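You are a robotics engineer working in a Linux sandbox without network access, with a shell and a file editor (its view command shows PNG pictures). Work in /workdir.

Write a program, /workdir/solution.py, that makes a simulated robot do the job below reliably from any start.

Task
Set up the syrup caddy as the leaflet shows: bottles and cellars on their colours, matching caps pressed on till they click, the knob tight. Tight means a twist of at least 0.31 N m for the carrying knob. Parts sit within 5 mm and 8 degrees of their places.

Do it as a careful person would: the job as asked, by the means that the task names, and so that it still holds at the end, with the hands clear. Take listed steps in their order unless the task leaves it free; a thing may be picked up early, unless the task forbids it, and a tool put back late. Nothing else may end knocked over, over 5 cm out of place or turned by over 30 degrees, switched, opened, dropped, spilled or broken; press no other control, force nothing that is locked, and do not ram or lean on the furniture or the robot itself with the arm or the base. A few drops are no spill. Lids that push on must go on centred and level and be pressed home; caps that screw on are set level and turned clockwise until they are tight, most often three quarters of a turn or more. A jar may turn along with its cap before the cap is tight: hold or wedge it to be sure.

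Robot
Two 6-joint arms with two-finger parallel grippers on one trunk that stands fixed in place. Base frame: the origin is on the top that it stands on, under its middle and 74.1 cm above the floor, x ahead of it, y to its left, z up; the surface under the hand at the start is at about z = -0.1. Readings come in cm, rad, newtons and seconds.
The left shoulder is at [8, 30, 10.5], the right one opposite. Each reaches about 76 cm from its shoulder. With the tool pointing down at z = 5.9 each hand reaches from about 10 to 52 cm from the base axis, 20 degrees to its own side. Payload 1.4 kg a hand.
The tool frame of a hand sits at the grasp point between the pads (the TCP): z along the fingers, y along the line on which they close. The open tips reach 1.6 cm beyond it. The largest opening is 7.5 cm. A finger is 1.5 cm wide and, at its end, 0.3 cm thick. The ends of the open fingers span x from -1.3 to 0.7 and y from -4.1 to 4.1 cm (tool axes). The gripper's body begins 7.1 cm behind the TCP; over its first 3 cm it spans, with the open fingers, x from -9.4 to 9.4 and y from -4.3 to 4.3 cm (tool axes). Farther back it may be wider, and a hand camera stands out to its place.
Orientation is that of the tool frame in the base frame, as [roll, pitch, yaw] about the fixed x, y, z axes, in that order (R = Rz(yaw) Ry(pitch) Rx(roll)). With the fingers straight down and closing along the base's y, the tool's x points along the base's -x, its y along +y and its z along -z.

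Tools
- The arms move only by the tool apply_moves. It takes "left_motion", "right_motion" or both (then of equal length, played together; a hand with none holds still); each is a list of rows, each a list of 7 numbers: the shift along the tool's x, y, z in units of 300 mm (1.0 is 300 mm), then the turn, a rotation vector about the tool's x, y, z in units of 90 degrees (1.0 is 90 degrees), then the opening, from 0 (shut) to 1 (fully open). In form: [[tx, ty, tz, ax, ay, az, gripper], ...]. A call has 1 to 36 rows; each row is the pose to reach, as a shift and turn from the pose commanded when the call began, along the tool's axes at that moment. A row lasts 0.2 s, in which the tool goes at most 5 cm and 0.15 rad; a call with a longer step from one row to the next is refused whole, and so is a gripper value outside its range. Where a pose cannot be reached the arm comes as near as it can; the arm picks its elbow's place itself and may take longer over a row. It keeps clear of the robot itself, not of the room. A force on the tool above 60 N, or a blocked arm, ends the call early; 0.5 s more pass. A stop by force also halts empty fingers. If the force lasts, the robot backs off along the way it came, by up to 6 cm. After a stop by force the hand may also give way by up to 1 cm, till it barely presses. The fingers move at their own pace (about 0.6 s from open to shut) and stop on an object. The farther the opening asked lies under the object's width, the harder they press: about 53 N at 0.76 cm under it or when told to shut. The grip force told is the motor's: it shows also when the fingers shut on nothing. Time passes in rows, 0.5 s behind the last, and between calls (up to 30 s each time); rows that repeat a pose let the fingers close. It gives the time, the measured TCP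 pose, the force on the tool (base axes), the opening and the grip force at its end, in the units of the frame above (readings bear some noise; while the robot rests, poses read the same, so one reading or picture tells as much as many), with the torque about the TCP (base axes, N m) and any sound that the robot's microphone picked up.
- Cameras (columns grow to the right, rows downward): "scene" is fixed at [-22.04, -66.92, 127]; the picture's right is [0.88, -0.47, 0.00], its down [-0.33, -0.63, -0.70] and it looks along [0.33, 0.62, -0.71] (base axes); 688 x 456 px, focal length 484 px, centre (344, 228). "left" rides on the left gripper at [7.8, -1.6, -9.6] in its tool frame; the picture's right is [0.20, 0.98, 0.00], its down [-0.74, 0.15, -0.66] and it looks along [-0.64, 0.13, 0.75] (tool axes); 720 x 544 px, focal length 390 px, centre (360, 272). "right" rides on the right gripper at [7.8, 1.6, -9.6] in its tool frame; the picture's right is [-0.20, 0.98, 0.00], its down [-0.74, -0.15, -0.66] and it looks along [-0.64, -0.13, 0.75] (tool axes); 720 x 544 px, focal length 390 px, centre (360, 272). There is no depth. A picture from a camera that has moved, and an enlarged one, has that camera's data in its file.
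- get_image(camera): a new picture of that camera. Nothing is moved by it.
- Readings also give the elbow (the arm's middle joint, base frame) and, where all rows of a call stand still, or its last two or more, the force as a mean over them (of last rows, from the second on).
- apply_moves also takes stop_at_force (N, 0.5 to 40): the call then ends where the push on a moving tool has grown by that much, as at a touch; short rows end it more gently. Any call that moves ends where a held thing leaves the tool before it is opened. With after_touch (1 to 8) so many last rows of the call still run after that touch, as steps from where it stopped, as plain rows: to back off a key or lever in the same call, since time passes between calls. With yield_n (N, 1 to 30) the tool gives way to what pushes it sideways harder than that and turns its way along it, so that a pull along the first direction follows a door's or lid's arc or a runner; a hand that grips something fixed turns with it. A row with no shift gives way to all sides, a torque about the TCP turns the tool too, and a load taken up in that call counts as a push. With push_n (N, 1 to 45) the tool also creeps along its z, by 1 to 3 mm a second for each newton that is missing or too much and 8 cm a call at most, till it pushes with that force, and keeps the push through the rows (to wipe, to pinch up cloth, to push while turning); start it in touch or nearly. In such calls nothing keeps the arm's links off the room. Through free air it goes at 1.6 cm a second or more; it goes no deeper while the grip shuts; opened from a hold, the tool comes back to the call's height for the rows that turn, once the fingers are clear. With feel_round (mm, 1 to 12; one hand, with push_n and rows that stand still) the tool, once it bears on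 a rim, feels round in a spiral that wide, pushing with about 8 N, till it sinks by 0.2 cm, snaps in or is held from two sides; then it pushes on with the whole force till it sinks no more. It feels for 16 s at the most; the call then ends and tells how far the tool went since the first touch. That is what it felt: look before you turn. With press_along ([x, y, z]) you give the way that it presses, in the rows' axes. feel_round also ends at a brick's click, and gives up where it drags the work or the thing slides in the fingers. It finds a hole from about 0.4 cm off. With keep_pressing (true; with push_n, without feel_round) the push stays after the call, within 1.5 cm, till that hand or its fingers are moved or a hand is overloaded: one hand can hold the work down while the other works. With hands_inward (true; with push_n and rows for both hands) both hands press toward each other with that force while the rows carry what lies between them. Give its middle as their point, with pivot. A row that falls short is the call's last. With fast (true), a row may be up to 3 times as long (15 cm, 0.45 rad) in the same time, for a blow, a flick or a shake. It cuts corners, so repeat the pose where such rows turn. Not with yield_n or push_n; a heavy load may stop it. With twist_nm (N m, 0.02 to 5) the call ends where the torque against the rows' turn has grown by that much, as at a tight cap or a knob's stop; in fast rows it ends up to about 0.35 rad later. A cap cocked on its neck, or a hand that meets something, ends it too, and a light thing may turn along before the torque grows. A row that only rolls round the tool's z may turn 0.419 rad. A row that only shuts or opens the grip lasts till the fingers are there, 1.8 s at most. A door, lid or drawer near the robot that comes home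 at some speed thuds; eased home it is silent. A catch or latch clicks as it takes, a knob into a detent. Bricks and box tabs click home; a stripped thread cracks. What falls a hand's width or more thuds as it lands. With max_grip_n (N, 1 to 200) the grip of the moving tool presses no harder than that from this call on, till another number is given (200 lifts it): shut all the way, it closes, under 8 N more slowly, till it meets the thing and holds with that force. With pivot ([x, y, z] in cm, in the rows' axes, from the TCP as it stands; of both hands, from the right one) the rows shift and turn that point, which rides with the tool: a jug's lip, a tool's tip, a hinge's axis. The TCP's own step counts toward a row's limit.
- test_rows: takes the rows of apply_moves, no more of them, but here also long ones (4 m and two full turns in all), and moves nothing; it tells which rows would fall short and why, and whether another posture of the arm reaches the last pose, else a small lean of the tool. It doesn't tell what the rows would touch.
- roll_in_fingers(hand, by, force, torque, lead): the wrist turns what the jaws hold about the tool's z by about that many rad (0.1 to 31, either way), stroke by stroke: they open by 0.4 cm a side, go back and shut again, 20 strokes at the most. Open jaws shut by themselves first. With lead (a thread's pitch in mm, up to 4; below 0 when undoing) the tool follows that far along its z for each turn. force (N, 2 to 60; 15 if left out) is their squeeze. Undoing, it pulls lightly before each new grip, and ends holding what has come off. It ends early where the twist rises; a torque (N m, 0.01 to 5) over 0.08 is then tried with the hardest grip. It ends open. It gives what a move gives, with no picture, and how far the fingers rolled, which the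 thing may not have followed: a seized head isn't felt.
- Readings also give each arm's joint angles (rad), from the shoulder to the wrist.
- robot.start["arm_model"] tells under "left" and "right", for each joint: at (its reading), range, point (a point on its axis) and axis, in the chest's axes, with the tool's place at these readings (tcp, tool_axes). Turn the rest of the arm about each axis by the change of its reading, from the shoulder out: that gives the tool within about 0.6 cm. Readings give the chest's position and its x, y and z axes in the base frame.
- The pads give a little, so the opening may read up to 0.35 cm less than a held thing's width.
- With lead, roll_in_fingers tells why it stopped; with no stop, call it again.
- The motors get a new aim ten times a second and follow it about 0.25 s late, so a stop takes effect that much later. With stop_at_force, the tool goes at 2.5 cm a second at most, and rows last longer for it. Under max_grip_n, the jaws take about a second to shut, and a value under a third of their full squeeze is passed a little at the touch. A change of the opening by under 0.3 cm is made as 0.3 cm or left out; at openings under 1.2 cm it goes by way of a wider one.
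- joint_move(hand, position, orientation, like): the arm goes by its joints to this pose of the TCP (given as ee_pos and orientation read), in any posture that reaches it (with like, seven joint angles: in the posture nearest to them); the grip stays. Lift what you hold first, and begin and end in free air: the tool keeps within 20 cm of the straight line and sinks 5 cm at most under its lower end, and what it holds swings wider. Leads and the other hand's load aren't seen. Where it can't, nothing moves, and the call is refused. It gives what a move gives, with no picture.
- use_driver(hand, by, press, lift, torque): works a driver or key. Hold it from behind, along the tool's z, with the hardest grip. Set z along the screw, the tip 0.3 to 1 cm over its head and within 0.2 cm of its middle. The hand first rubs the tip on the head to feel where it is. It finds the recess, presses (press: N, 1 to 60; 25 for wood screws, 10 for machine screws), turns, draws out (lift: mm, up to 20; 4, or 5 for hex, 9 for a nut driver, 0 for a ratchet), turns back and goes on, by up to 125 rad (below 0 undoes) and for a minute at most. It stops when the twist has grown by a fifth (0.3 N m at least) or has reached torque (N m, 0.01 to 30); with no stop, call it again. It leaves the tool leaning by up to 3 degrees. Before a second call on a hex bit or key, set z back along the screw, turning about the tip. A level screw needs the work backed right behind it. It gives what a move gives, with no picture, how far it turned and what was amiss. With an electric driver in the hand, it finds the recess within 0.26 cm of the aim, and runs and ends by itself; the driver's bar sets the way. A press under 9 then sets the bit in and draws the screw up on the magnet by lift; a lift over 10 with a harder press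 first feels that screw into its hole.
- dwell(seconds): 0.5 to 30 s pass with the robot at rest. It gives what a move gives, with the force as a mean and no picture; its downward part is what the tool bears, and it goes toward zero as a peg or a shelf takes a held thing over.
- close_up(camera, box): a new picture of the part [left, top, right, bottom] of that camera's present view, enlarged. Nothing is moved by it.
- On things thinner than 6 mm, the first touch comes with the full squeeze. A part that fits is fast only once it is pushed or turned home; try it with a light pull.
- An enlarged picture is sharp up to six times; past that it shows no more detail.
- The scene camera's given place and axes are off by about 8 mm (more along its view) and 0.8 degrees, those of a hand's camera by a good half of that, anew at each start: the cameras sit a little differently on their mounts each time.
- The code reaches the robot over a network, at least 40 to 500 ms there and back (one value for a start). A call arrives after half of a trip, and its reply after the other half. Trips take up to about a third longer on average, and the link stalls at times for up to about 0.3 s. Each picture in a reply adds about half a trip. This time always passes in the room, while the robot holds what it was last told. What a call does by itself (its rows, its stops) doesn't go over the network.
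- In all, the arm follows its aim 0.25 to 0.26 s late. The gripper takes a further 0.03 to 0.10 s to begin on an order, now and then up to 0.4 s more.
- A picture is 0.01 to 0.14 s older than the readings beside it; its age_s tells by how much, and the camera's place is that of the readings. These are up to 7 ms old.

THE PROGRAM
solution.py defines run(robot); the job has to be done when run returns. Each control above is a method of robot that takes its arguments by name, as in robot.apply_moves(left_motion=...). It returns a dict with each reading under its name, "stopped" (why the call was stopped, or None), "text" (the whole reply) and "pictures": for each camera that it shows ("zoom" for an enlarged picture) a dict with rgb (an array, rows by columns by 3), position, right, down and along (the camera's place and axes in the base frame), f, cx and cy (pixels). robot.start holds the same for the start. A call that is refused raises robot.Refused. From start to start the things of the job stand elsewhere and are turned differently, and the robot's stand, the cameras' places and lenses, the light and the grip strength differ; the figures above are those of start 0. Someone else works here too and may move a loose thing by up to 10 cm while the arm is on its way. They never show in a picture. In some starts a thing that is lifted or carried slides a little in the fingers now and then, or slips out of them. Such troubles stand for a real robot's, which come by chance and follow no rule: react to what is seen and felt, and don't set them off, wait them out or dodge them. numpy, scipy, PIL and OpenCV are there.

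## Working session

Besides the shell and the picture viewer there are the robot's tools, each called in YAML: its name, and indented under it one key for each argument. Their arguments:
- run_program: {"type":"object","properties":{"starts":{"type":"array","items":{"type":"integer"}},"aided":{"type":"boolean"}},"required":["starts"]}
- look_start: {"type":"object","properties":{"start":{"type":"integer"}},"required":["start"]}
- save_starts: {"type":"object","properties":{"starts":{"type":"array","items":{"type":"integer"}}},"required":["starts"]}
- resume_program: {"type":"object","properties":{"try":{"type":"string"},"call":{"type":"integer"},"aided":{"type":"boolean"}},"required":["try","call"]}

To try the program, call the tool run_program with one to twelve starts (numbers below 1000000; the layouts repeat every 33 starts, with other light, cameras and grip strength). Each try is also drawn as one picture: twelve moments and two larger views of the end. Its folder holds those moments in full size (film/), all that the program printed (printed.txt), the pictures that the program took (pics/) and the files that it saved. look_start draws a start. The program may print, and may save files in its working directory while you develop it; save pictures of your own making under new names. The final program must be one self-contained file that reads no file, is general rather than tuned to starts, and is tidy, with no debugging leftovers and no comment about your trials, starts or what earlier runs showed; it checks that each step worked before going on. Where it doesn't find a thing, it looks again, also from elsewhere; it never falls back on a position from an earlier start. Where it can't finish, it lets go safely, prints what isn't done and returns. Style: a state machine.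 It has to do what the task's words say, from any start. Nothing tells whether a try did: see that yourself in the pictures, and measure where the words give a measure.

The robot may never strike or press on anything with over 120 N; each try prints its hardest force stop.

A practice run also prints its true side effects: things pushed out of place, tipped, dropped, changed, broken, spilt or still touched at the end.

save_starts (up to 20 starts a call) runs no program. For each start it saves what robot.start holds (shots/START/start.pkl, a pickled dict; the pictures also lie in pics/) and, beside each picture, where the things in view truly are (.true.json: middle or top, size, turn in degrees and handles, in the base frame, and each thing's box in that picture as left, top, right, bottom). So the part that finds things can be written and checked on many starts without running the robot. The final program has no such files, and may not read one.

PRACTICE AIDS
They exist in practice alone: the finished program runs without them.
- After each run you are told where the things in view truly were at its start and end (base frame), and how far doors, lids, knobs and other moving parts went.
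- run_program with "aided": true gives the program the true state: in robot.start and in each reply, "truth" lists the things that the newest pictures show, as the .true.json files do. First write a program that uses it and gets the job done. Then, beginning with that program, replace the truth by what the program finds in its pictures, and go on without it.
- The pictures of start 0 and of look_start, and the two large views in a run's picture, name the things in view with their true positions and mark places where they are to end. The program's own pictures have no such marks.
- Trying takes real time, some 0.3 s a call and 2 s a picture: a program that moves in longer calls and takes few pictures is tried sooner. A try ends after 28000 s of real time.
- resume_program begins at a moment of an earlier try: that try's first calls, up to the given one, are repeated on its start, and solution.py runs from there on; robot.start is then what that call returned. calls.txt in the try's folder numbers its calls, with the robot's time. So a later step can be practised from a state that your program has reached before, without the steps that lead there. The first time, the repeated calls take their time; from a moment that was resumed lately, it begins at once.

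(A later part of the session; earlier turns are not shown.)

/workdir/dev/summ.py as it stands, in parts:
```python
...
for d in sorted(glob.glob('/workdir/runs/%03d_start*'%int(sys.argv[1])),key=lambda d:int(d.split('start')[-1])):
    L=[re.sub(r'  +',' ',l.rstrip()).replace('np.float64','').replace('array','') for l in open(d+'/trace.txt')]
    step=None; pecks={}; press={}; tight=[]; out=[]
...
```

run_program:
  starts: [132,133,134,137,140,142,143,145,147,148,150,151]
  aided: true

```text
start 132: the program ran to its end; ended at 1257 s after 636 calls; force stops 0; side effects: none; picture: runs/041_start132/film.png
truly, at the start (base frame, cm): syrup caddy base middle [25.6, 1.6, 7.2], turned 27.0 degrees; maple syrup bottle middle [45.4, 19.2, 5.1], turned -89.0 degrees; cherry syrup bottle middle [45.1, 33.2, 5.1], turned -89.0 degrees; blueberry syrup bottle middle [45.2, 26.2, 5.1], turned -89.0 degrees; apple syrup bottle middle [38.9, 29.5, 5.1], turned -89.0 degrees; small salt cellar middle [25.0, 35.2, 4.0], turned -60.0 degrees; small pepper cellar middle [38.5, 35.6, 4.0], turned -45.0 degrees; guide plate middle [43.3, -23.8, 2.8], turned -86.0 degrees; long spacer middle [29.2, -15.9, 3.4], turned -150.0 degrees; hotcake sign middle [26.4, -29.6, 4.1], turned -86.0 degrees; yellow pour cap middle [33.1, 32.9, 2.0], turned -89.0 degrees; red pour cap middle [33.4, 18.9, 2.0], turned -89.0 degrees; blue pour cap middle [25.3, 24.9, 2.0], turned 60.0 degrees; green pour cap middle [24.7, 18.2, 2.0], turned 149.0 degrees; carrying knob middle [32.5, -31.1, 2.3], turned -86.0 degrees; grey drying tray middle [36.2, 26.0, 0.5], turned -89.0 degrees
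truly, at the end (base frame, cm): syrup caddy base middle [25.5, 1.4, 7.2], turned 26.0 degrees; maple syrup bottle middle [21.8, -4.4, 5.9], turned 177.0 degrees; cherry syrup bottle middle [32.6, 0.6, 5.9], turned -65.0 degrees; blueberry syrup bottle middle [19.3, 1.1, 5.9], turned -176.0 degrees; apple syrup bottle middle [29.9, 5.8, 5.9], turned -83.0 degrees; small salt cellar middle [27.4, -2.8, 4.8], turned -103.0 degrees; small pepper cellar middle [24.0, 4.4, 4.8], turned -175.0 degrees; guide plate middle [25.9, 0.7, 5.3], turned 25.0 degrees; long spacer middle [25.9, 0.7, 10.0], turned -155.0 degrees; hotcake sign middle [22.6, 7.6, 4.9], turned -154.0 degrees; yellow pour cap middle [21.8, -4.4, 11.2], turned 168.0 degrees; red pour cap middle [32.6, 0.6, 11.2], turned -85.0 degrees; blue pour cap middle [19.3, 1.1, 11.2], turned -88.0 degrees; green pour cap middle [29.9, 5.8, 11.2], turned -50.0 degrees; carrying knob middle [25.9, 0.7, 15.0], turned -39.0 degrees; teal t-shirt middle [29.9, -48.3, 2.1], its own corners (two of the hem, then the upper outer ends) [[27.5, -43.4, 0.2], [30.5, -48.7, 0.1], [23.8, -51.8, 0.0], [41.3, -43.7, 0.1]], the middle of its top edge [33.6, -52.8, 0.1], 22% lying open
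pick: things are not where they were
The knob is tight: 0.51 N m.
The caddy is set up.

start 133: the program ran to its end; ended at 1484 s after 720 calls; force stops 0; side effects: none; picture: runs/041_start133/film.png
truly, at the start (base frame, cm): syrup caddy base middle [21.2, 6.8, 7.2], turned -3.0 degrees; maple syrup bottle middle [36.2, 27.9, 5.2], turned -84.0 degrees; cherry syrup bottle middle [34.7, 41.8, 5.2], turned -84.0 degrees; blueberry syrup bottle middle [35.5, 34.8, 5.2], turned -84.0 degrees; apple syrup bottle middle [28.8, 37.7, 5.2], turned -84.0 degrees; small salt cellar middle [16.2, 36.8, 4.1], turned -84.0 degrees; small pepper cellar middle [16.5, 42.3, 4.1], turned -84.0 degrees; guide plate middle [38.0, -15.3, 2.9], turned -82.0 degrees; long spacer middle [27.5, -19.8, 3.4], turned 127.0 degrees; hotcake sign middle [21.5, -22.2, 4.1], turned -82.0 degrees; yellow pour cap middle [18.5, 27.7, 2.0], turned 82.0 degrees; red pour cap middle [24.3, 26.6, 2.0], turned -84.0 degrees; blue pour cap middle [23.5, 33.6, 2.0], turned -84.0 degrees; green pour cap middle [29.9, 30.2, 2.0], turned -84.0 degrees; carrying knob middle [26.8, -26.2, 2.3], turned -30.0 degrees; grey drying tray middle [26.5, 33.9, 0.5], turned -84.0 degrees
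truly, at the end (base frame, cm): syrup caddy base middle [21.3, 6.6, 7.2], turned -4.0 degrees; maple syrup bottle middle [15.1, 3.3, 6.0], turned 138.0 degrees; cherry syrup bottle middle [27.0, 2.5, 6.0], turned -89.0 degrees; blueberry syrup bottle middle [15.6, 9.2, 6.0], turned 175.0 degrees; apple syrup bottle middle [27.3, 8.5, 6.0], turned -43.0 degrees; small salt cellar middle [20.8, 1.7, 4.9], turned 142.0 degrees; small pepper cellar middle [21.4, 9.7, 4.9], turned 108.0 degrees; guide plate middle [21.2, 5.8, 5.4], turned -4.0 degrees; long spacer middle [21.2, 5.9, 10.0], turned -174.0 degrees; hotcake sign middle [21.8, 13.5, 4.9], turned -4.0 degrees; red pour cap middle [27.0, 2.5, 11.2], turned -79.0 degrees; green pour cap middle [27.3, 8.5, 11.2], turned -80.0 degrees; carrying knob middle [21.2, 5.8, 15.0], turned 39.0 degrees; teal t-shirt middle [26.4, -40.7, 2.2], its own corners (two of the hem, then the upper outer ends) [[23.6, -35.9, 0.3], [27.0, -41.0, 0.1], [20.6, -44.6, 0.1], [37.4, -35.1, 0.1]], the middle of its top edge [30.4, -44.9, 0.2], 22% lying open; grey drying tray middle [26.5, 33.9, 0.5], turned -84.0 degrees; red napkin middle [18.3, 60.2, 1.4], its own corners [[14.3, 62.6, 0.0], [11.3, 53.6, 1.3], [17.9, 45.7, 0.1], [28.9, 69.1, 0.0]], 37% lying open
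The knob is tight: 0.51 N m.
pick: stopped in row 7 (left hand): the held thing left the tool; the commanded pose is now the measured one
line_up: stopped in row 1 (left hand): the held thing left the tool; the commanded pose is now the measured one
pick: things are not where they were
check: the caddy is not where it was
The caddy is set up.

start 134: the program ran to its end; ended at 1384 s after 663 calls; force stops 0; side effects: none; picture: runs/041_start134/film.png
truly, at the start (base frame, cm): syrup caddy base middle [31.9, 7.5, 6.6], turned 12.0 degrees; maple syrup bottle middle [44.2, 25.3, 4.5], turned -85.0 degrees; cherry syrup bottle middle [43.0, 39.2, 4.5], turned -85.0 degrees; blueberry syrup bottle middle [43.6, 32.3, 4.5], turned -85.0 degrees; apple syrup bottle middle [37.0, 35.2, 4.5], turned -85.0 degrees; small salt cellar middle [24.3, 34.6, 3.4], turned -85.0 degrees; small pepper cellar middle [25.0, 26.7, 3.4], turned -85.0 degrees; guide plate middle [45.6, -16.7, 2.2], turned -85.0 degrees; short spacer middle [35.6, -9.1, 1.0], turned -178.0 degrees; long spacer middle [33.1, -20.4, 2.8], turned 41.0 degrees; hotcake sign middle [28.7, -22.7, 3.5], turned -85.0 degrees; yellow pour cap middle [31.1, 38.2, 1.4], turned -85.0 degrees; red pour cap middle [31.0, 24.7, 1.4], turned 176.0 degrees; blue pour cap middle [31.7, 31.3, 1.4], turned -85.0 degrees; green pour cap middle [38.0, 27.8, 1.4], turned -85.0 degrees; carrying knob middle [27.2, -15.6, 1.7], turned 18.0 degrees
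truly, at the end (base frame, cm): syrup caddy base middle [31.7, 6.6, 6.6], turned -94.0 degrees; maple syrup bottle middle [28.1, 13.0, 5.3], turned -127.0 degrees; cherry syrup bottle middle [27.5, 1.0, 5.3], turned 179.0 degrees; blueberry syrup bottle middle [34.4, 12.3, 5.3], turned 69.0 degrees; apple syrup bottle middle [33.4, 0.6, 5.3], turned -135.0 degrees; small salt cellar middle [26.8, 7.0, 4.2], turned 104.0 degrees; small pepper cellar middle [34.8, 6.5, 4.2], turned 92.0 degrees; guide plate middle [30.9, 6.7, 4.7], turned -94.0 degrees; long spacer middle [30.9, 6.7, 9.4], turned -45.0 degrees; hotcake sign middle [38.6, 6.1, 4.3], turned -94.0 degrees; yellow pour cap middle [28.1, 13.0, 10.6], turned -97.0 degrees; red pour cap middle [27.5, 1.0, 10.6], turned 117.0 degrees; blue pour cap middle [34.4, 12.3, 10.6], turned -59.0 degrees; green pour cap middle [33.4, 0.6, 10.6], turned -119.0 degrees; carrying knob middle [30.9, 6.7, 14.4], turned -56.0 degrees; teal t-shirt middle [32.9, -43.1, 1.5], its own corners (two of the hem, then the upper outer ends) [[30.2, -38.2, -0.4], [33.6, -43.4, -0.5], [27.1, -46.9, -0.6], [44.0, -37.7, -0.5]], the middle of its top edge [36.8, -47.3, -0.5], 22% lying open
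The knob is tight: 0.47 N m.
The caddy is set up.

start 137: the program ran to its end; ended at 1340 s after 683 calls; force stops 0; side effects: none; picture: runs/041_start137/film.png
truly, at the start (base frame, cm): syrup caddy base middle [21.0, 12.6, 6.5], turned -173.0 degrees; maple syrup bottle middle [35.8, 31.8, 4.4], turned -76.0 degrees; cherry syrup bottle middle [32.3, 45.4, 4.4], turned -76.0 degrees; blueberry syrup bottle middle [34.0, 38.6, 4.4], turned -76.0 degrees; apple syrup bottle middle [27.1, 40.4, 4.4], turned -76.0 degrees; small salt cellar middle [14.3, 34.2, 3.3], turned 89.0 degrees; small pepper cellar middle [22.7, 29.7, 3.3], turned 41.0 degrees; guide plate middle [39.7, -4.3, 2.1], turned -79.0 degrees; short spacer middle [26.9, -6.9, 0.9], turned 54.0 degrees; long spacer middle [29.8, -12.5, 2.7], turned -159.0 degrees; hotcake sign middle [28.3, -19.2, 3.4], turned -76.0 degrees; yellow pour cap middle [18.5, 44.1, 1.3], turned 134.0 degrees; blue pour cap middle [12.3, 42.4, 1.3], turned -101.0 degrees; green pour cap middle [19.7, 37.0, 1.3], turned -54.0 degrees; carrying knob middle [34.1, -21.5, 1.6], turned 26.0 degrees; red napkin middle [13.4, 61.2, 0.7], its own corners [[9.1, 63.0, -0.7], [7.4, 53.7, 0.6], [15.1, 46.8, -0.6], [22.6, 71.6, -0.7]], 37% lying open
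truly, at the end (base frame, cm): syrup caddy base middle [21.1, 12.6, 6.5], turned -173.0 degrees; maple syrup bottle middle [26.7, 16.9, 5.2], turned -25.0 degrees; cherry syrup bottle middle [14.6, 16.1, 5.2], turned -127.0 degrees; blueberry syrup bottle middle [27.1, 10.8, 5.2], turned -169.0 degrees; apple syrup bottle middle [15.3, 10.0, 5.2], turned 148.0 degrees; small salt cellar middle [20.5, 17.3, 4.1], turned 95.0 degrees; small pepper cellar middle [21.2, 9.4, 4.1], turned -20.0 degrees; guide plate middle [21.0, 13.4, 4.6], turned -175.0 degrees; long spacer middle [20.9, 13.4, 9.3], turned -137.0 degrees; hotcake sign middle [21.8, 5.8, 4.2], turned 6.0 degrees; yellow pour cap middle [26.7, 16.9, 10.5], turned 75.0 degrees; red pour cap middle [14.6, 16.1, 10.5], turned 131.0 degrees; blue pour cap middle [27.1, 10.8, 10.5], turned -75.0 degrees; green pour cap middle [15.3, 10.0, 10.5], turned 157.0 degrees; carrying knob middle [21.0, 13.4, 14.3], turned 90.0 degrees; teal t-shirt middle [35.9, -37.5, 1.4], its own corners (two of the hem, then the upper outer ends) [[32.4, -33.2, -0.5], [36.6, -37.7, -0.6], [30.7, -42.2, -0.7], [46.0, -30.4, -0.6]], the middle of its top edge [40.4, -41.0, -0.6], 22% lying open
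The knob is tight: 0.54 N m.
pick: things are not where they were
pick: the fingers did not get the blue cap
pick: things are not where they were
pick: the fingers did not get the blue cap
pick: things are not where they were
The caddy is set up.

start 140: the program ran to its end; ended at 1275 s after 664 calls; force stops 0; side effects: none; picture: runs/041_start140/film.png
truly, at the start (base frame, cm): syrup caddy base middle [37.8, 9.6, 6.9], turned 20.0 degrees; maple syrup bottle middle [44.0, 26.9, 4.9], turned -82.0 degrees; cherry syrup bottle middle [42.0, 40.8, 4.9], turned -82.0 degrees; blueberry syrup bottle middle [44.6, 34.3, 4.9], turned 95.0 degrees; apple syrup bottle middle [36.3, 36.4, 4.9], turned -82.0 degrees; small salt cellar middle [23.6, 35.1, 3.8], turned -82.0 degrees; small pepper cellar middle [24.8, 27.2, 3.8], turned -82.0 degrees; guide plate middle [47.9, -15.0, 2.6], turned -82.0 degrees; short spacer middle [37.9, -15.6, 1.4], turned 48.0 degrees; hotcake sign middle [31.4, -21.9, 3.8], turned -82.0 degrees; yellow pour cap middle [30.1, 39.0, 1.7], turned -82.0 degrees; red pour cap middle [26.2, 22.1, 1.7], turned 107.0 degrees; blue pour cap middle [31.1, 32.1, 1.7], turned -82.0 degrees; green pour cap middle [32.8, 26.0, 1.7], turned 18.0 degrees; carrying knob middle [37.7, -23.0, 2.0], turned -82.0 degrees; grey drying tray middle [34.1, 32.6, 0.2], turned -82.0 degrees
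truly, at the end (base frame, cm): syrup caddy base middle [38.2, 9.2, 6.9], turned 19.0 degrees; maple syrup bottle middle [33.8, 3.8, 5.7], turned -172.0 degrees; cherry syrup bottle middle [45.1, 7.5, 5.7], turned -141.0 degrees; blueberry syrup bottle middle [31.9, 9.6, 5.7], turned -171.0 degrees; apple syrup bottle middle [42.9, 13.4, 5.7], turned -93.0 degrees; small salt cellar middle [39.5, 4.8, 4.6], turned -142.0 degrees; small pepper cellar middle [36.9, 12.4, 4.6], turned -153.0 degrees; guide plate middle [38.4, 8.5, 5.1], turned -161.0 degrees; long spacer middle [38.4, 8.5, 9.7], turned -98.0 degrees; hotcake sign middle [35.9, 15.8, 4.6], turned -161.0 degrees; yellow pour cap middle [33.8, 3.8, 10.9], turned -131.0 degrees; red pour cap middle [45.1, 7.5, 10.9], turned -174.0 degrees; blue pour cap middle [31.9, 9.6, 10.9], turned -89.0 degrees; green pour cap middle [42.9, 13.4, 10.9], turned 45.0 degrees; carrying knob middle [38.5, 8.5, 14.7], turned -40.0 degrees; teal t-shirt middle [36.9, -42.0, 1.9], its own corners (two of the hem, then the upper outer ends) [[33.9, -37.3, 0.0], [37.5, -42.3, -0.1], [31.2, -46.1, -0.2], [47.6, -36.0, -0.2]], the middle of its top edge [41.0, -46.0, -0.1], 22% lying open
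The knob is tight: 0.59 N m.
line_up: row 3 steps farther than a row can; nothing moved
line_up: something is in the left hand's way
line_up: something is in the left hand's way
pick: stopped in row 5 (left hand): the held thing left the tool; the commanded pose is now the measured one
The caddy is set up.

start 142: the program ran to its end; ended at 1322 s after 699 calls; force stops 0; side effects: none; picture: runs/041_start142/film.png
truly, at the start (base frame, cm): syrup caddy base middle [26.3, 2.9, 6.3], turned -171.0 degrees; maple syrup bottle middle [42.8, 20.4, 4.3], turned -88.0 degrees; cherry syrup bottle middle [42.2, 34.4, 4.3], turned -88.0 degrees; blueberry syrup bottle middle [42.5, 27.4, 4.3], turned -88.0 degrees; apple syrup bottle middle [36.1, 30.7, 4.3], turned -88.0 degrees; small salt cellar middle [23.3, 30.7, 3.2], turned -88.0 degrees; small pepper cellar middle [22.8, 25.2, 3.2], turned 131.0 degrees; guide plate middle [43.0, -19.6, 2.0], turned -89.0 degrees; long spacer middle [26.9, -14.0, 2.5], turned -5.0 degrees; hotcake sign middle [25.8, -24.6, 3.2], turned -89.0 degrees; yellow pour cap middle [30.2, 34.0, 1.1], turned -88.0 degrees; red pour cap middle [30.8, 20.0, 1.1], turned -88.0 degrees; blue pour cap middle [29.9, 27.8, 1.1], turned -86.0 degrees; green pour cap middle [36.8, 18.2, 1.1], turned -70.0 degrees; carrying knob middle [31.9, -26.4, 1.4], turned -89.0 degrees; grey drying tray middle [33.5, 27.1, -0.4], turned -88.0 degrees
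truly, at the end (base frame, cm): syrup caddy base middle [25.4, 3.6, 6.3], turned -177.0 degrees; maple syrup bottle middle [31.1, 8.0, 5.1], turned -31.0 degrees; blueberry syrup bottle middle [31.4, 1.7, 5.1], turned -1.0 degrees; apple syrup bottle middle [19.6, 1.3, 5.1], turned 148.0 degrees; small salt cellar middle [25.1, 8.6, 4.0], turned 169.0 degrees; guide plate middle [25.3, 4.4, 4.5], turned 3.0 degrees; long spacer middle [25.4, 4.4, 9.1], turned -32.0 degrees; hotcake sign middle [26.1, -24.6, 3.2], turned -89.0 degrees; yellow pour cap middle [31.1, 8.0, 10.3], turned -25.0 degrees; red pour cap middle [19.1, 7.1, 10.3], turned -161.0 degrees; blue pour cap middle [31.4, 1.7, 10.3], turned -135.0 degrees; green pour cap middle [19.6, 1.3, 10.3], turned -106.0 degrees; carrying knob middle [25.4, 4.5, 14.1], turned -31.0 degrees; teal t-shirt middle [30.6, -46.9, 1.3], its own corners (two of the hem, then the upper outer ends) [[28.0, -42.0, -0.6], [31.3, -47.3, -0.7], [24.7, -50.6, -0.8], [41.8, -41.8, -0.8]], the middle of its top edge [34.4, -51.2, -0.7], 22% lying open; red napkin middle [26.8, 54.2, 0.5], its own corners [[22.9, 56.8, -0.9], [19.6, 48.0, 0.4], [25.9, 39.8, -0.7], [37.9, 62.7, -0.9]], 37% lying open; grey drying tray middle [33.3, 27.1, -0.4], turned -88.0 degrees
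screw: the fingers did not get the knob
The knob is tight: 0.54 N m.
pick: things are not where they were
pick: something is in the right hand's way
pick: something is in the right hand's way
pick: something is in the right hand's way
pick: something is in the right hand's way
pick: something is in the right hand's way
pick: something is in the right hand's way
pick: something is in the right hand's way
pick: things are not where they were
survey: the right arm fell short
Not done: the sign is not in its place.

start 143: the program ran to its end; ended at 1355 s after 612 calls; force stops 0; side effects: none; picture: runs/041_start143/film.png
truly, at the start (base frame, cm): syrup caddy base middle [30.1, 7.7, 6.9], turned -89.0 degrees; maple syrup bottle middle [45.2, 24.4, 4.9], turned -87.0 degrees; cherry syrup bottle middle [45.8, 39.8, 4.9], turned 137.0 degrees; blueberry syrup bottle middle [47.0, 32.0, 4.9], turned 6.0 degrees; apple syrup bottle middle [38.3, 34.5, 4.9], turned -87.0 degrees; small salt cellar middle [25.6, 34.3, 3.8], turned -87.0 degrees; small pepper cellar middle [24.7, 24.4, 3.8], turned 8.0 degrees; guide plate middle [45.1, -19.1, 2.6], turned -87.0 degrees; short spacer middle [34.1, -21.4, 1.4], turned -146.0 degrees; long spacer middle [26.8, -14.5, 3.1], turned -99.0 degrees; hotcake sign middle [28.1, -24.6, 3.8], turned -87.0 degrees; yellow pour cap middle [25.2, 39.5, 1.7], turned 120.0 degrees; red pour cap middle [33.2, 23.7, 1.7], turned -87.0 degrees; blue pour cap middle [32.8, 30.7, 1.7], turned -87.0 degrees; green pour cap middle [39.0, 27.0, 1.7], turned -87.0 degrees; carrying knob middle [33.6, -12.1, 2.0], turned 88.0 degrees
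truly, at the end (base frame, cm): syrup caddy base middle [30.0, 7.9, 6.9], turned -89.0 degrees; maple syrup bottle middle [26.0, 13.8, 5.7], turned -124.0 degrees; cherry syrup bottle middle [26.2, 1.9, 5.7], turned 39.0 degrees; blueberry syrup bottle middle [32.3, 13.9, 5.7], turned -25.0 degrees; apple syrup bottle middle [32.2, 1.9, 5.7], turned -144.0 degrees; small salt cellar middle [25.2, 8.0, 4.6], turned 116.0 degrees; small pepper cellar middle [33.1, 7.9, 4.6], turned 61.0 degrees; guide plate middle [29.2, 7.9, 5.1], turned -90.0 degrees; long spacer middle [29.2, 8.0, 9.7], turned -40.0 degrees; hotcake sign middle [36.9, 7.9, 4.6], turned 91.0 degrees; yellow pour cap middle [26.0, 13.8, 10.9], turned -60.0 degrees; red pour cap middle [26.2, 1.9, 10.9], turned 18.0 degrees; blue pour cap middle [32.3, 13.9, 10.9], turned -65.0 degrees; green pour cap middle [32.2, 1.9, 10.9], turned -120.0 degrees; carrying knob middle [29.2, 7.9, 14.7], turned 113.0 degrees; teal t-shirt middle [31.9, -43.6, 1.9], its own corners (two of the hem, then the upper outer ends) [[29.3, -38.7, 0.0], [32.5, -44.0, -0.2], [25.9, -47.2, -0.2], [43.2, -38.6, -0.2]], the middle of its top edge [35.7, -48.0, -0.1], 22% lying open
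The knob is tight: 0.57 N m.
The caddy is set up.

start 145: the program ran to its end; ended at 1093 s after 584 calls; force stops 0; side effects: none; picture: runs/041_start145/film.png
truly, at the start (base frame, cm): syrup caddy base middle [32.9, -2.2, 6.5], turned -102.0 degrees; maple syrup bottle middle [47.5, 11.2, 4.4], turned -101.0 degrees; cherry syrup bottle middle [50.2, 25.0, 4.4], turned -101.0 degrees; blueberry syrup bottle middle [48.9, 18.1, 4.4], turned -101.0 degrees; apple syrup bottle middle [43.4, 22.8, 4.4], turned -101.0 degrees; small salt cellar middle [29.9, 25.0, 3.3], turned -96.0 degrees; small pepper cellar middle [27.7, 15.8, 3.3], turned 177.0 degrees; guide plate middle [37.2, -29.5, 2.1], turned -101.0 degrees; short spacer middle [20.0, -20.1, 0.9], turned 134.0 degrees; long spacer middle [24.0, -28.3, 2.7], turned 49.0 degrees; hotcake sign middle [19.4, -30.6, 3.4], turned -101.0 degrees; yellow pour cap middle [38.4, 27.3, 1.3], turned -101.0 degrees; red pour cap middle [35.7, 13.6, 1.3], turned -101.0 degrees; blue pour cap middle [37.1, 20.4, 1.3], turned -101.0 degrees; green pour cap middle [42.2, 15.3, 1.3], turned -101.0 degrees; carrying knob middle [22.9, -34.5, 1.6], turned 4.0 degrees
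truly, at the end (base frame, cm): syrup caddy base middle [32.9, -2.2, 6.5], turned -102.0 degrees; maple syrup bottle middle [30.5, 4.4, 5.2], turned -128.0 degrees; cherry syrup bottle middle [27.6, -7.2, 5.2], turned 171.0 degrees; blueberry syrup bottle middle [36.3, 3.1, 5.2], turned -22.0 degrees; apple syrup bottle middle [33.6, -8.4, 5.2], turned -144.0 degrees; small salt cellar middle [28.2, -1.3, 4.1], turned 122.0 degrees; small pepper cellar middle [35.8, -2.8, 4.1], turned -121.0 degrees; guide plate middle [32.1, -2.0, 4.6], turned -103.0 degrees; long spacer middle [32.0, -2.0, 9.3], turned 104.0 degrees; hotcake sign middle [39.6, -3.6, 4.2], turned -102.0 degrees; yellow pour cap middle [30.5, 4.4, 10.5], turned -108.0 degrees; red pour cap middle [27.6, -7.2, 10.5], turned -101.0 degrees; blue pour cap middle [36.3, 3.1, 10.5], turned -63.0 degrees; green pour cap middle [33.6, -8.4, 10.5], turned -130.0 degrees; carrying knob middle [32.1, -2.0, 14.3], turned 92.0 degrees; teal t-shirt middle [17.8, -51.4, 1.4], its own corners (two of the hem, then the upper outer ends) [[16.5, -46.0, -0.5], [18.3, -51.9, -0.6], [11.1, -53.4, -0.7], [29.9, -49.3, -0.6]], the middle of its top edge [20.3, -56.5, -0.6], 22% lying open
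The knob is tight: 0.56 N m.
The caddy is set up.

start 147: the program ran to its end; ended at 1378 s after 642 calls; force stops 0; side effects: none; picture: runs/041_start147/film.png
truly, at the start (base frame, cm): syrup caddy base middle [37.0, 5.9, 6.9], turned -79.0 degrees; maple syrup bottle middle [45.0, 23.1, 4.9], turned -86.0 degrees; cherry syrup bottle middle [44.0, 37.0, 4.9], turned -86.0 degrees; blueberry syrup bottle middle [44.5, 30.1, 4.9], turned -86.0 degrees; apple syrup bottle middle [38.0, 33.1, 4.9], turned -86.0 degrees; small salt cellar middle [26.1, 19.2, 3.8], turned 84.0 degrees; small pepper cellar middle [39.6, 20.2, 3.8], turned -18.0 degrees; guide plate middle [45.2, -19.6, 2.6], turned -86.0 degrees; long spacer middle [34.0, -20.3, 3.1], turned -86.0 degrees; hotcake sign middle [28.3, -25.2, 3.8], turned -86.0 degrees; yellow pour cap middle [32.1, 36.2, 1.7], turned -86.0 degrees; red pour cap middle [25.6, 27.3, 1.7], turned 45.0 degrees; blue pour cap middle [31.7, 30.9, 1.7], turned -166.0 degrees; green pour cap middle [38.8, 25.7, 1.7], turned -86.0 degrees; carrying knob middle [34.4, -26.8, 2.0], turned -86.0 degrees; grey drying tray middle [35.5, 29.4, 0.2], turned -86.0 degrees
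truly, at the end (base frame, cm): syrup caddy base middle [37.0, 5.7, 6.9], turned -78.0 degrees; maple syrup bottle middle [32.1, 10.9, 5.7], turned -113.0 degrees; cherry syrup bottle middle [34.1, -0.7, 5.7], turned -166.0 degrees; blueberry syrup bottle middle [38.0, 11.8, 5.7], turned 28.0 degrees; apple syrup bottle middle [40.0, 0.2, 5.7], turned -121.0 degrees; small salt cellar middle [32.1, 4.9, 4.6], turned -18.0 degrees; small pepper cellar middle [40.0, 6.1, 4.6], turned 143.0 degrees; guide plate middle [36.1, 5.5, 5.1], turned -80.0 degrees; long spacer middle [36.1, 5.4, 9.7], turned -58.0 degrees; hotcake sign middle [43.6, 7.1, 4.6], turned -78.0 degrees; yellow pour cap middle [32.1, 10.9, 10.9], turned -76.0 degrees; red pour cap middle [34.1, -0.7, 10.9], turned -12.0 degrees; blue pour cap middle [38.0, 11.8, 10.9], turned -169.0 degrees; green pour cap middle [40.0, 0.2, 10.9], turned -128.0 degrees; carrying knob middle [36.1, 5.5, 14.7], turned -33.0 degrees; teal t-shirt middle [32.6, -45.1, 1.9], its own corners (two of the hem, then the upper outer ends) [[29.9, -40.2, 0.0], [33.2, -45.4, -0.2], [26.6, -48.8, -0.2], [43.7, -39.9, -0.2]], the middle of its top edge [36.4, -49.4, -0.1], 22% lying open
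The knob is tight: 0.51 N m.
insert: the sign jams on its way in
The caddy is set up.

start 148: the program ran to its end; ended at 1196 s after 640 calls; force stops 0; side effects: none; picture: runs/041_start148/film.png
truly, at the start (base frame, cm): syrup caddy base middle [26.4, 8.1, 7.2], turned 8.0 degrees; maple syrup bottle middle [42.0, 27.7, 5.2], turned -79.0 degrees; cherry syrup bottle middle [39.3, 41.5, 5.2], turned -79.0 degrees; blueberry syrup bottle middle [40.6, 34.6, 5.2], turned -79.0 degrees; apple syrup bottle middle [29.3, 40.5, 5.2], turned -152.0 degrees; small salt cellar middle [21.2, 34.8, 4.1], turned -79.0 degrees; small pepper cellar middle [24.1, 28.4, 4.1], turned -165.0 degrees; guide plate middle [45.8, -9.8, 2.9], turned -81.0 degrees; short spacer middle [32.4, -12.9, 1.7], turned -135.0 degrees; long spacer middle [37.4, -18.0, 3.4], turned -78.0 degrees; hotcake sign middle [32.5, -23.7, 4.1], turned -78.0 degrees; yellow pour cap middle [22.2, 40.2, 2.0], turned 122.0 degrees; red pour cap middle [29.7, 23.2, 2.0], turned 170.0 degrees; blue pour cap middle [28.9, 32.2, 2.0], turned -79.0 degrees; green pour cap middle [34.5, 33.7, 2.0], turned 107.0 degrees; carrying knob middle [42.0, -25.1, 2.3], turned -132.0 degrees
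truly, at the end (base frame, cm): syrup caddy base middle [25.6, 8.0, 7.2], turned 5.0 degrees; maple syrup bottle middle [20.0, 3.9, 6.0], turned 151.0 degrees; cherry syrup bottle middle [31.8, 4.5, 6.0], turned 111.0 degrees; blueberry syrup bottle middle [19.5, 9.9, 6.0], turned 22.0 degrees; small salt cellar middle [25.9, 3.3, 4.9], turned -112.0 degrees; guide plate middle [25.7, 7.1, 5.4], turned 4.0 degrees; long spacer middle [25.7, 7.1, 10.0], turned -44.0 degrees; hotcake sign middle [25.1, 14.9, 4.9], turned 5.0 degrees; yellow pour cap middle [20.0, 3.9, 11.2], turned -130.0 degrees; red pour cap middle [31.8, 4.5, 11.2], turned -112.0 degrees; blue pour cap middle [19.5, 9.9, 11.2], turned -113.0 degrees; carrying knob middle [25.7, 7.1, 15.0], turned -27.0 degrees; red napkin middle [21.2, 58.2, 1.4], its own corners [[17.0, 60.3, 0.0], [14.8, 51.0, 1.3], [22.2, 43.8, 0.1], [30.9, 68.1, 0.0]], 37% lying open; teal t-shirt middle [38.7, -41.5, 2.1], its own corners (two of the hem, then the upper outer ends) [[35.4, -37.0, 0.3], [39.3, -41.7, 0.1], [33.3, -45.9, 0.1], [49.1, -34.9, 0.1]], the middle of its top edge [43.0, -45.2, 0.1], 22% lying open; grey drying tray middle [31.8, 32.8, 0.5], turned -79.0 degrees; brown drying tray middle [41.8, -17.1, 0.8], turned -78.0 degrees
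The knob is tight: 0.54 N m.
The caddy is set up.

start 150: the program ran to its end; ended at 693 s after 257 calls; force stops 0; side effects: sc long is still touched; picture: runs/041_start150/film.png
truly, at the start (base frame, cm): syrup caddy base middle [23.0, -23.2, 7.1], turned -113.0 degrees; maple syrup bottle middle [44.7, -10.9, 5.0], turned -103.0 degrees; cherry syrup bottle middle [47.9, 2.7, 5.0], turned -103.0 degrees; blueberry syrup bottle middle [46.3, -4.1, 5.0], turned -103.0 degrees; apple syrup bottle middle [40.9, 0.7, 5.0], turned -103.0 degrees; small salt cellar middle [29.5, 6.2, 3.9], turned 31.0 degrees; small pepper cellar middle [28.7, -3.3, 3.9], turned -136.0 degrees; guide plate middle [32.8, -50.7, 2.7], turned -104.0 degrees; short spacer middle [23.3, -42.6, 1.5], turned 11.0 degrees; long spacer middle [18.0, -56.3, 3.3], turned -151.0 degrees; hotcake sign middle [14.9, -50.9, 4.0], turned -104.0 degrees; yellow pour cap middle [36.2, 5.4, 1.9], turned -103.0 degrees; red pour cap middle [33.0, -8.2, 1.9], turned -103.0 degrees; blue pour cap middle [34.6, -1.4, 1.9], turned -103.0 degrees; green pour cap middle [39.5, -6.6, 1.9], turned -103.0 degrees; carrying knob middle [17.2, -40.8, 2.2], turned 138.0 degrees
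truly, at the end (base frame, cm): syrup caddy base middle [23.0, -23.2, 7.1], turned -113.0 degrees; maple syrup bottle middle [44.7, -10.9, 5.0], turned -103.0 degrees; cherry syrup bottle middle [47.9, 2.7, 5.0], turned -103.0 degrees; blueberry syrup bottle middle [46.3, -4.1, 5.0], turned -103.0 degrees; apple syrup bottle middle [40.9, 0.7, 5.0], turned -103.0 degrees; small salt cellar middle [18.3, -21.5, 4.7], turned -18.0 degrees; small pepper cellar middle [25.8, -24.3, 4.7], turned 104.0 degrees; guide plate middle [22.2, -22.9, 5.2], turned -110.0 degrees; long spacer middle [22.3, -44.5, 13.9], turned -89.0 degrees; hotcake sign middle [14.9, -50.9, 4.0], turned -104.0 degrees; yellow pour cap middle [36.2, 5.4, 1.9], turned -103.0 degrees; red pour cap middle [33.0, -8.2, 1.9], turned -103.0 degrees; blue pour cap middle [34.6, -1.4, 1.9], turned -103.0 degrees; green pour cap middle [39.5, -6.6, 1.9], turned -103.0 degrees; carrying knob middle [20.9, -48.5, 2.0], turned -154.0 degrees; brown drying tray middle [26.2, -49.1, 0.6], turned -104.0 degrees
pick: things are not where they were
line_up: stopped in row 9 (right hand): the held thing left the tool; the commanded pose is now the measured one
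set_down: the right arm fell short
line_up: something is in the right hand's way
set_down: the right arm fell short
line_up: something is in the right hand's way
line_up: something is in the right hand's way
set_down: the right arm fell short
line_up: something is in the right hand's way
line_up: something is in the right hand's way
set_down: the right arm fell short
set_down: the right arm fell short
set_down: the right arm fell short
Not done: the long spacer is not in its place.
Not done: the knob is not in its place.
Not done: the green bottle is not in its place.
Not done: the blue bottle is not in its place.
Not done: the red bottle is not in its place.
Not done: the yellow bottle is not in its place.
Not done: the green cap is not in its place.
Not done: the blue cap is not in its place.
Not done: the red cap is not in its place.
Not done: the yellow cap is not in its place.
Not done: the sign is not in its place.

start 151: the program ran to its end; ended at 1224 s after 625 calls; force stops 0; side effects: none; picture: runs/041_start151/film.png
truly, at the start (base frame, cm): syrup caddy base middle [36.6, -2.2, 6.4], turned 178.0 degrees; maple syrup bottle middle [48.3, 14.2, 4.3], turned -96.0 degrees; cherry syrup bottle middle [49.8, 28.2, 4.3], turned -96.0 degrees; blueberry syrup bottle middle [49.1, 21.2, 4.3], turned -96.0 degrees; apple syrup bottle middle [43.2, 25.3, 4.3], turned -96.0 degrees; small salt cellar middle [30.0, 24.6, 3.2], turned 92.0 degrees; small pepper cellar middle [28.6, 15.5, 3.2], turned 29.0 degrees; guide plate middle [41.7, -27.3, 2.0], turned -96.0 degrees; short spacer middle [30.2, -22.3, 0.8], turned -110.0 degrees; long spacer middle [24.6, -22.7, 2.6], turned 112.0 degrees; hotcake sign middle [24.0, -29.9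, 3.3], turned -96.0 degrees; yellow pour cap middle [36.4, 30.6, 1.2], turned 165.0 degrees; red pour cap middle [39.4, 13.0, 1.2], turned 79.0 degrees; blue pour cap middle [37.1, 22.5, 1.2], turned -96.0 degrees; green pour cap middle [42.7, 17.9, 1.2], turned -96.0 degrees; carrying knob middle [27.7, -33.4, 1.5], turned 173.0 degrees
truly, at the end (base frame, cm): syrup caddy base middle [36.4, -2.2, 6.4], turned 178.0 degrees; maple syrup bottle middle [42.5, 1.5, 5.1], turned 112.0 degrees; cherry syrup bottle middle [30.5, 2.0, 5.1], turned -135.0 degrees; blueberry syrup bottle middle [42.3, -4.8, 5.1], turned -102.0 degrees; apple syrup bottle middle [30.5, -4.2, 5.1], turned 139.0 degrees; small salt cellar middle [36.6, 2.7, 4.0], turned 23.0 degrees; small pepper cellar middle [36.4, -5.5, 4.0], turned 49.0 degrees; guide plate middle [36.4, -1.4, 4.5], turned -2.0 degrees; long spacer middle [36.5, -1.4, 9.1], turned -176.0 degrees; hotcake sign middle [36.2, -9.1, 4.1], turned 178.0 degrees; yellow pour cap middle [42.5, 1.5, 10.4], turned -130.0 degrees; red pour cap middle [30.5, 2.0, 10.4], turned 122.0 degrees; blue pour cap middle [42.3, -4.8, 10.4], turned -112.0 degrees; green pour cap middle [30.5, -4.2, 10.4], turned 172.0 degrees; carrying knob middle [36.4, -1.4, 14.1], turned -110.0 degrees; teal t-shirt middle [24.3, -50.8, 1.3], its own corners (two of the hem, then the upper outer ends) [[22.5, -45.5, -0.6], [24.9, -51.2, -0.7], [17.8, -53.4, -0.8], [36.2, -47.6, -0.7]], the middle of its top edge [27.3, -55.7, -0.7], 22% lying open
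pick: things are not where they were
The knob is tight: 0.53 N m.
The caddy is set up.
```

```bash
cd /workdir; grep -n "TROUBLE" runs/041_start150/trace.txt | head -5 | cut -c1-150; sed -n '/===== pick long spacer/,$p' runs/041_start150/trace.txt | grep -v -e follow -e ' at ' -e memory | sed 's/np.float64//g; s/array//g; s/  */ /g' | cut -c1-330 | head -75
```

```text
78:[60|168|37] TROUBLE pick things are not where they were [ 23.3 -42.6   0.2  11.    0. ]
243:[160|376|83] TROUBLE line_up stopped in row 9 (right hand): the held thing left the tool; the commanded pose is now the measured one [  25.7  -41.
270:[180|433|104] TROUBLE set_down the right arm fell short [ 24.1 -45.    9.8 -87.  177. ]
288:[195|485|110] TROUBLE line_up something is in the right hand's way [  35.4  -11.5    8.7 -154.   123. ]
292:[198|494|111] TROUBLE set_down the right arm fell short [ 27.7 -39.8   8.3 -78.  159. ]
[150|355|82] ===== pick long spacer
[150|355|82] grasp right rank 0 score -0.35 tilt 12 take -0.01 set -0.30 slide 0.0 False
[153|364|82] shot 46 right
[153|364|83] hover (114, 0.6842105263157895) [ 0.03 0.03 -0.01 -0. 0. 0. ]
[153|364|83] review [] 0 0
[155|366|83] shot 47 right
[155|366|83] hover (114, 0.5877192982456141) [ 0. 0.01 -0.02 0. 0. 0. ]
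[155|366|83] review [('long spacer', 114, 0.59)] 0 0
[156|368|83] settle [ 0. -0.11 0.21] [-0.01 0.21 0.26 -0.13 -0.08 0.18]
[157|369|83] settle [-0.05 0.05 0.07] [-0.04 0.33 0.28 -0.31 -0.35 -0.27]
[158|371|83] gripped 2.52 2.60 29.60 [-0.02 0.2 -0.18]
[159|373|83] ===== line_up long spacer
[160|376|83] heard ['stopped in row 9 (right hand): the held thing left the tool; the commanded pose is now the measured one']
[160|376|83] TROUBLE line_up stopped in row 9 (right hand): the held thing left the tool; the commanded pose is now the measured one [ 25.7 -41.8 -0.3 -102. 90. ]
[160|376|83] ===== recover long spacer
[162|378|83] ===== survey long spacer
[162|378|83] toppled long spacer []
[166|387|83] shot 48 right
[168|391|84] shot 49 right
[170|395|84] shot 50 right
[170|395|85] find long spacer [(0.12, [46.2, -39.3]), (0.0, [44.2, -38.3]), (0.0, [61.4, -51.4]), (0.12, [43.0, -42.9]), (0.1, [60.9, -55.1]), (0.09, [55.2, -49.0]), (0.0, [59.8, -58.4]), (0.0, [47.1, -24.5]), (0.11, [46.3, -39.3]), (0.0, [44.6, -38.3]), (0.0, [61.7, -51.7]), (0.12, [43.3, -43.3]), (0.1, [61.1, -55.6]), (0.08, [
[170|395|86] over long spacer [(0.0, [0.0, 0.0, 0.0], 0), (0.0, [0.0, -0.0, 0.5], 0), (0.0, [0.0, -0.0, 1.0], 0), (0.0, [0.0, -0.0, 1.5], 0)]
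[170|395|100] toppled long spacer [(0.66, [22.8, -41.0, 1.6], [1.0, -0.2, 0.0]), (0.65, [22.8, -41.0, 1.7], [1.0, -0.2, 0.0]), (0.48, [28.6, -42.5, 0.8], [-1.0, 0.2, 0.1]), (0.45, [23.0, -41.3, 1.2], [0.9, -0.3, -0.1]), (0.45, [28.9, -42.3, 1.6], [-1.0, 0.2, -0.0]), (0.42, [42.0, -49.8, 1.7], [0.3, 1.0, -0.0])]
[170|395|100] ===== next_step long spacer
[170|395|100] ===== pick long spacer
[170|395|103] grasp right rank 0 score -1.73 tilt 68 take -0.30 set -1.42 slide 0.0 [ 23.38 -42.47]
[172|416|103] shot 51 right
[172|416|103] hover (63, 0.8571428571428571) [ 0.05 0.03 0.04 -0. 0. -0. ]
[172|416|103] review [] 47 0.98
[174|418|103] shot 52 right
[174|418|103] hover (63, 0.7936507936507936) [ 0. 0.02 0.03 -0. 0. -0. ]
[174|418|103] review [] 0 0
[175|420|103] settle [ 0.06 -0.12 0.33] [ 0. 0.48 0.3 -0.33 -0.21 0.14]
[176|421|103] settle [-0.09 0.04 -0.1 ] [ 0.03 0.36 0.1 -0.19 -0.2 -0.18]
[177|423|103] gripped 2.48 2.60 26.10 [-0.1 0.1 -0.19]
[178|425|103] ===== set_down long spacer
[179|431|104] heard ["right hand out of reach, approached as far as the arm can: row 21 (row 21: the arm would meet the robot's body; short by 0.9 cm and 0.035 rad)"]
[180|433|104] TROUBLE set_down the right arm fell short [ 24.1 -45. 9.8 -87. 177. ]
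[180|433|104] ===== recover long spacer
[181|435|104] ===== survey long spacer
[185|443|104] shot 53 left
[188|451|105] shot 54 left
[190|457|105] shot 55 left
[190|457|108] find caddy [(1.0, [22.2, -22.8])]
[190|457|108] assembly [ 22.19 -22.79] -113.11 [ 22.26 -22.89 -0.2 -113. 0. ]
[190|457|109] ===== line_up long spacer
[193|472|110] shot 56 right
[193|472|110] in hand (40, 0.53, ([-0.03, 0.07, 0.09, -0.12, 0.44, 0.21])) (40, 0.65, ([-0.11, 0.06, 0.09, 0.02, -3.45, -0.07])) [ 35.5 -11.8 7.9 -156. 123. ]
[193|472|110] review [('white cellar', 109, 0.52)] 270 0.74
[193|472|110] settle [12.47 13.27 -6.16] [ 0.2 0.31 -0.07 0.15 0.2 0.02]
[195|485|110] settle [12.43 13.46 -5.38] [-0.1 -0.27 0.47 -0.04 -0.35 0.07]
[195|485|110] TROUBLE line_up something is in the right hand's way [ 35.4 -11.5 8.7 -154. 123. ]
[195|485|110] ===== recover long spacer
[196|486|111] ===== set_down long spacer
[197|492|111] heard ["right hand out of reach, approached as far as the arm can: row 20 (row 20: the arm would meet the robot's body; short by 1.0 cm and 0.052 rad)"]
[198|494|111] TROUBLE set_down the right arm fell short [ 27.7 -39.8 8.3 -78. 159. ]
[198|494|111] ===== recover long spacer
[199|496|111] ===== survey long spacer
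[199|496|111] ===== line_up long spacer
[203|507|113] shot 57 right
[203|507|113] in hand (40, 0.65, ([-0.02, -0.01, 0. , -0.07, 0.1 , 0.11])) (41, 0.61, ([-0.02, -0.01, 0.01, -0.02, -0.04, 0.15])) [ 35.3 -11.8 8.8 -156. 122. ]
[203|507|113] review [] 278 0.76
[203|507|113] settle [12.36 13.26 -5.08] [ 0.22 0.31 -0.17 0.2 0.12 0.14]
[205|521|113] settle [12.32 13.31 -5.58] [ 0.07 -0.16 -0.25 0.19 -0.11 0.17]
[205|521|113] TROUBLE line_up something is in the right hand's way [ 35.2 -11.6 8.4 -155. 123. ]
[205|521|113] ===== recover long spacer
[206|522|113] ===== survey long spacer
[209|534|115] shot 58 left
[211|539|116] shot 59 left
[213|544|117] shot 60 left
[213|544|120] find caddy [(0.95, [22.2, -22.8])]
[213|544|120] assembly [ 22.2 -22.8] -113.14 [ 22.26 -22.89 -0.2 -113. 0. ]
[213|544|120] ===== line_up long spacer
[217|563|123] shot 61 right
[217|563|123] in hand (40, 0.78, ([-0. , -0. , 0.01, -0.03, 0.17, 0.05])) (40, 0.72, ([ 0.01, -0. , 0.01, -0.02, 1.12, 0.15])) [ 35.3 -11.9 8.7 -156. 123. ]
```

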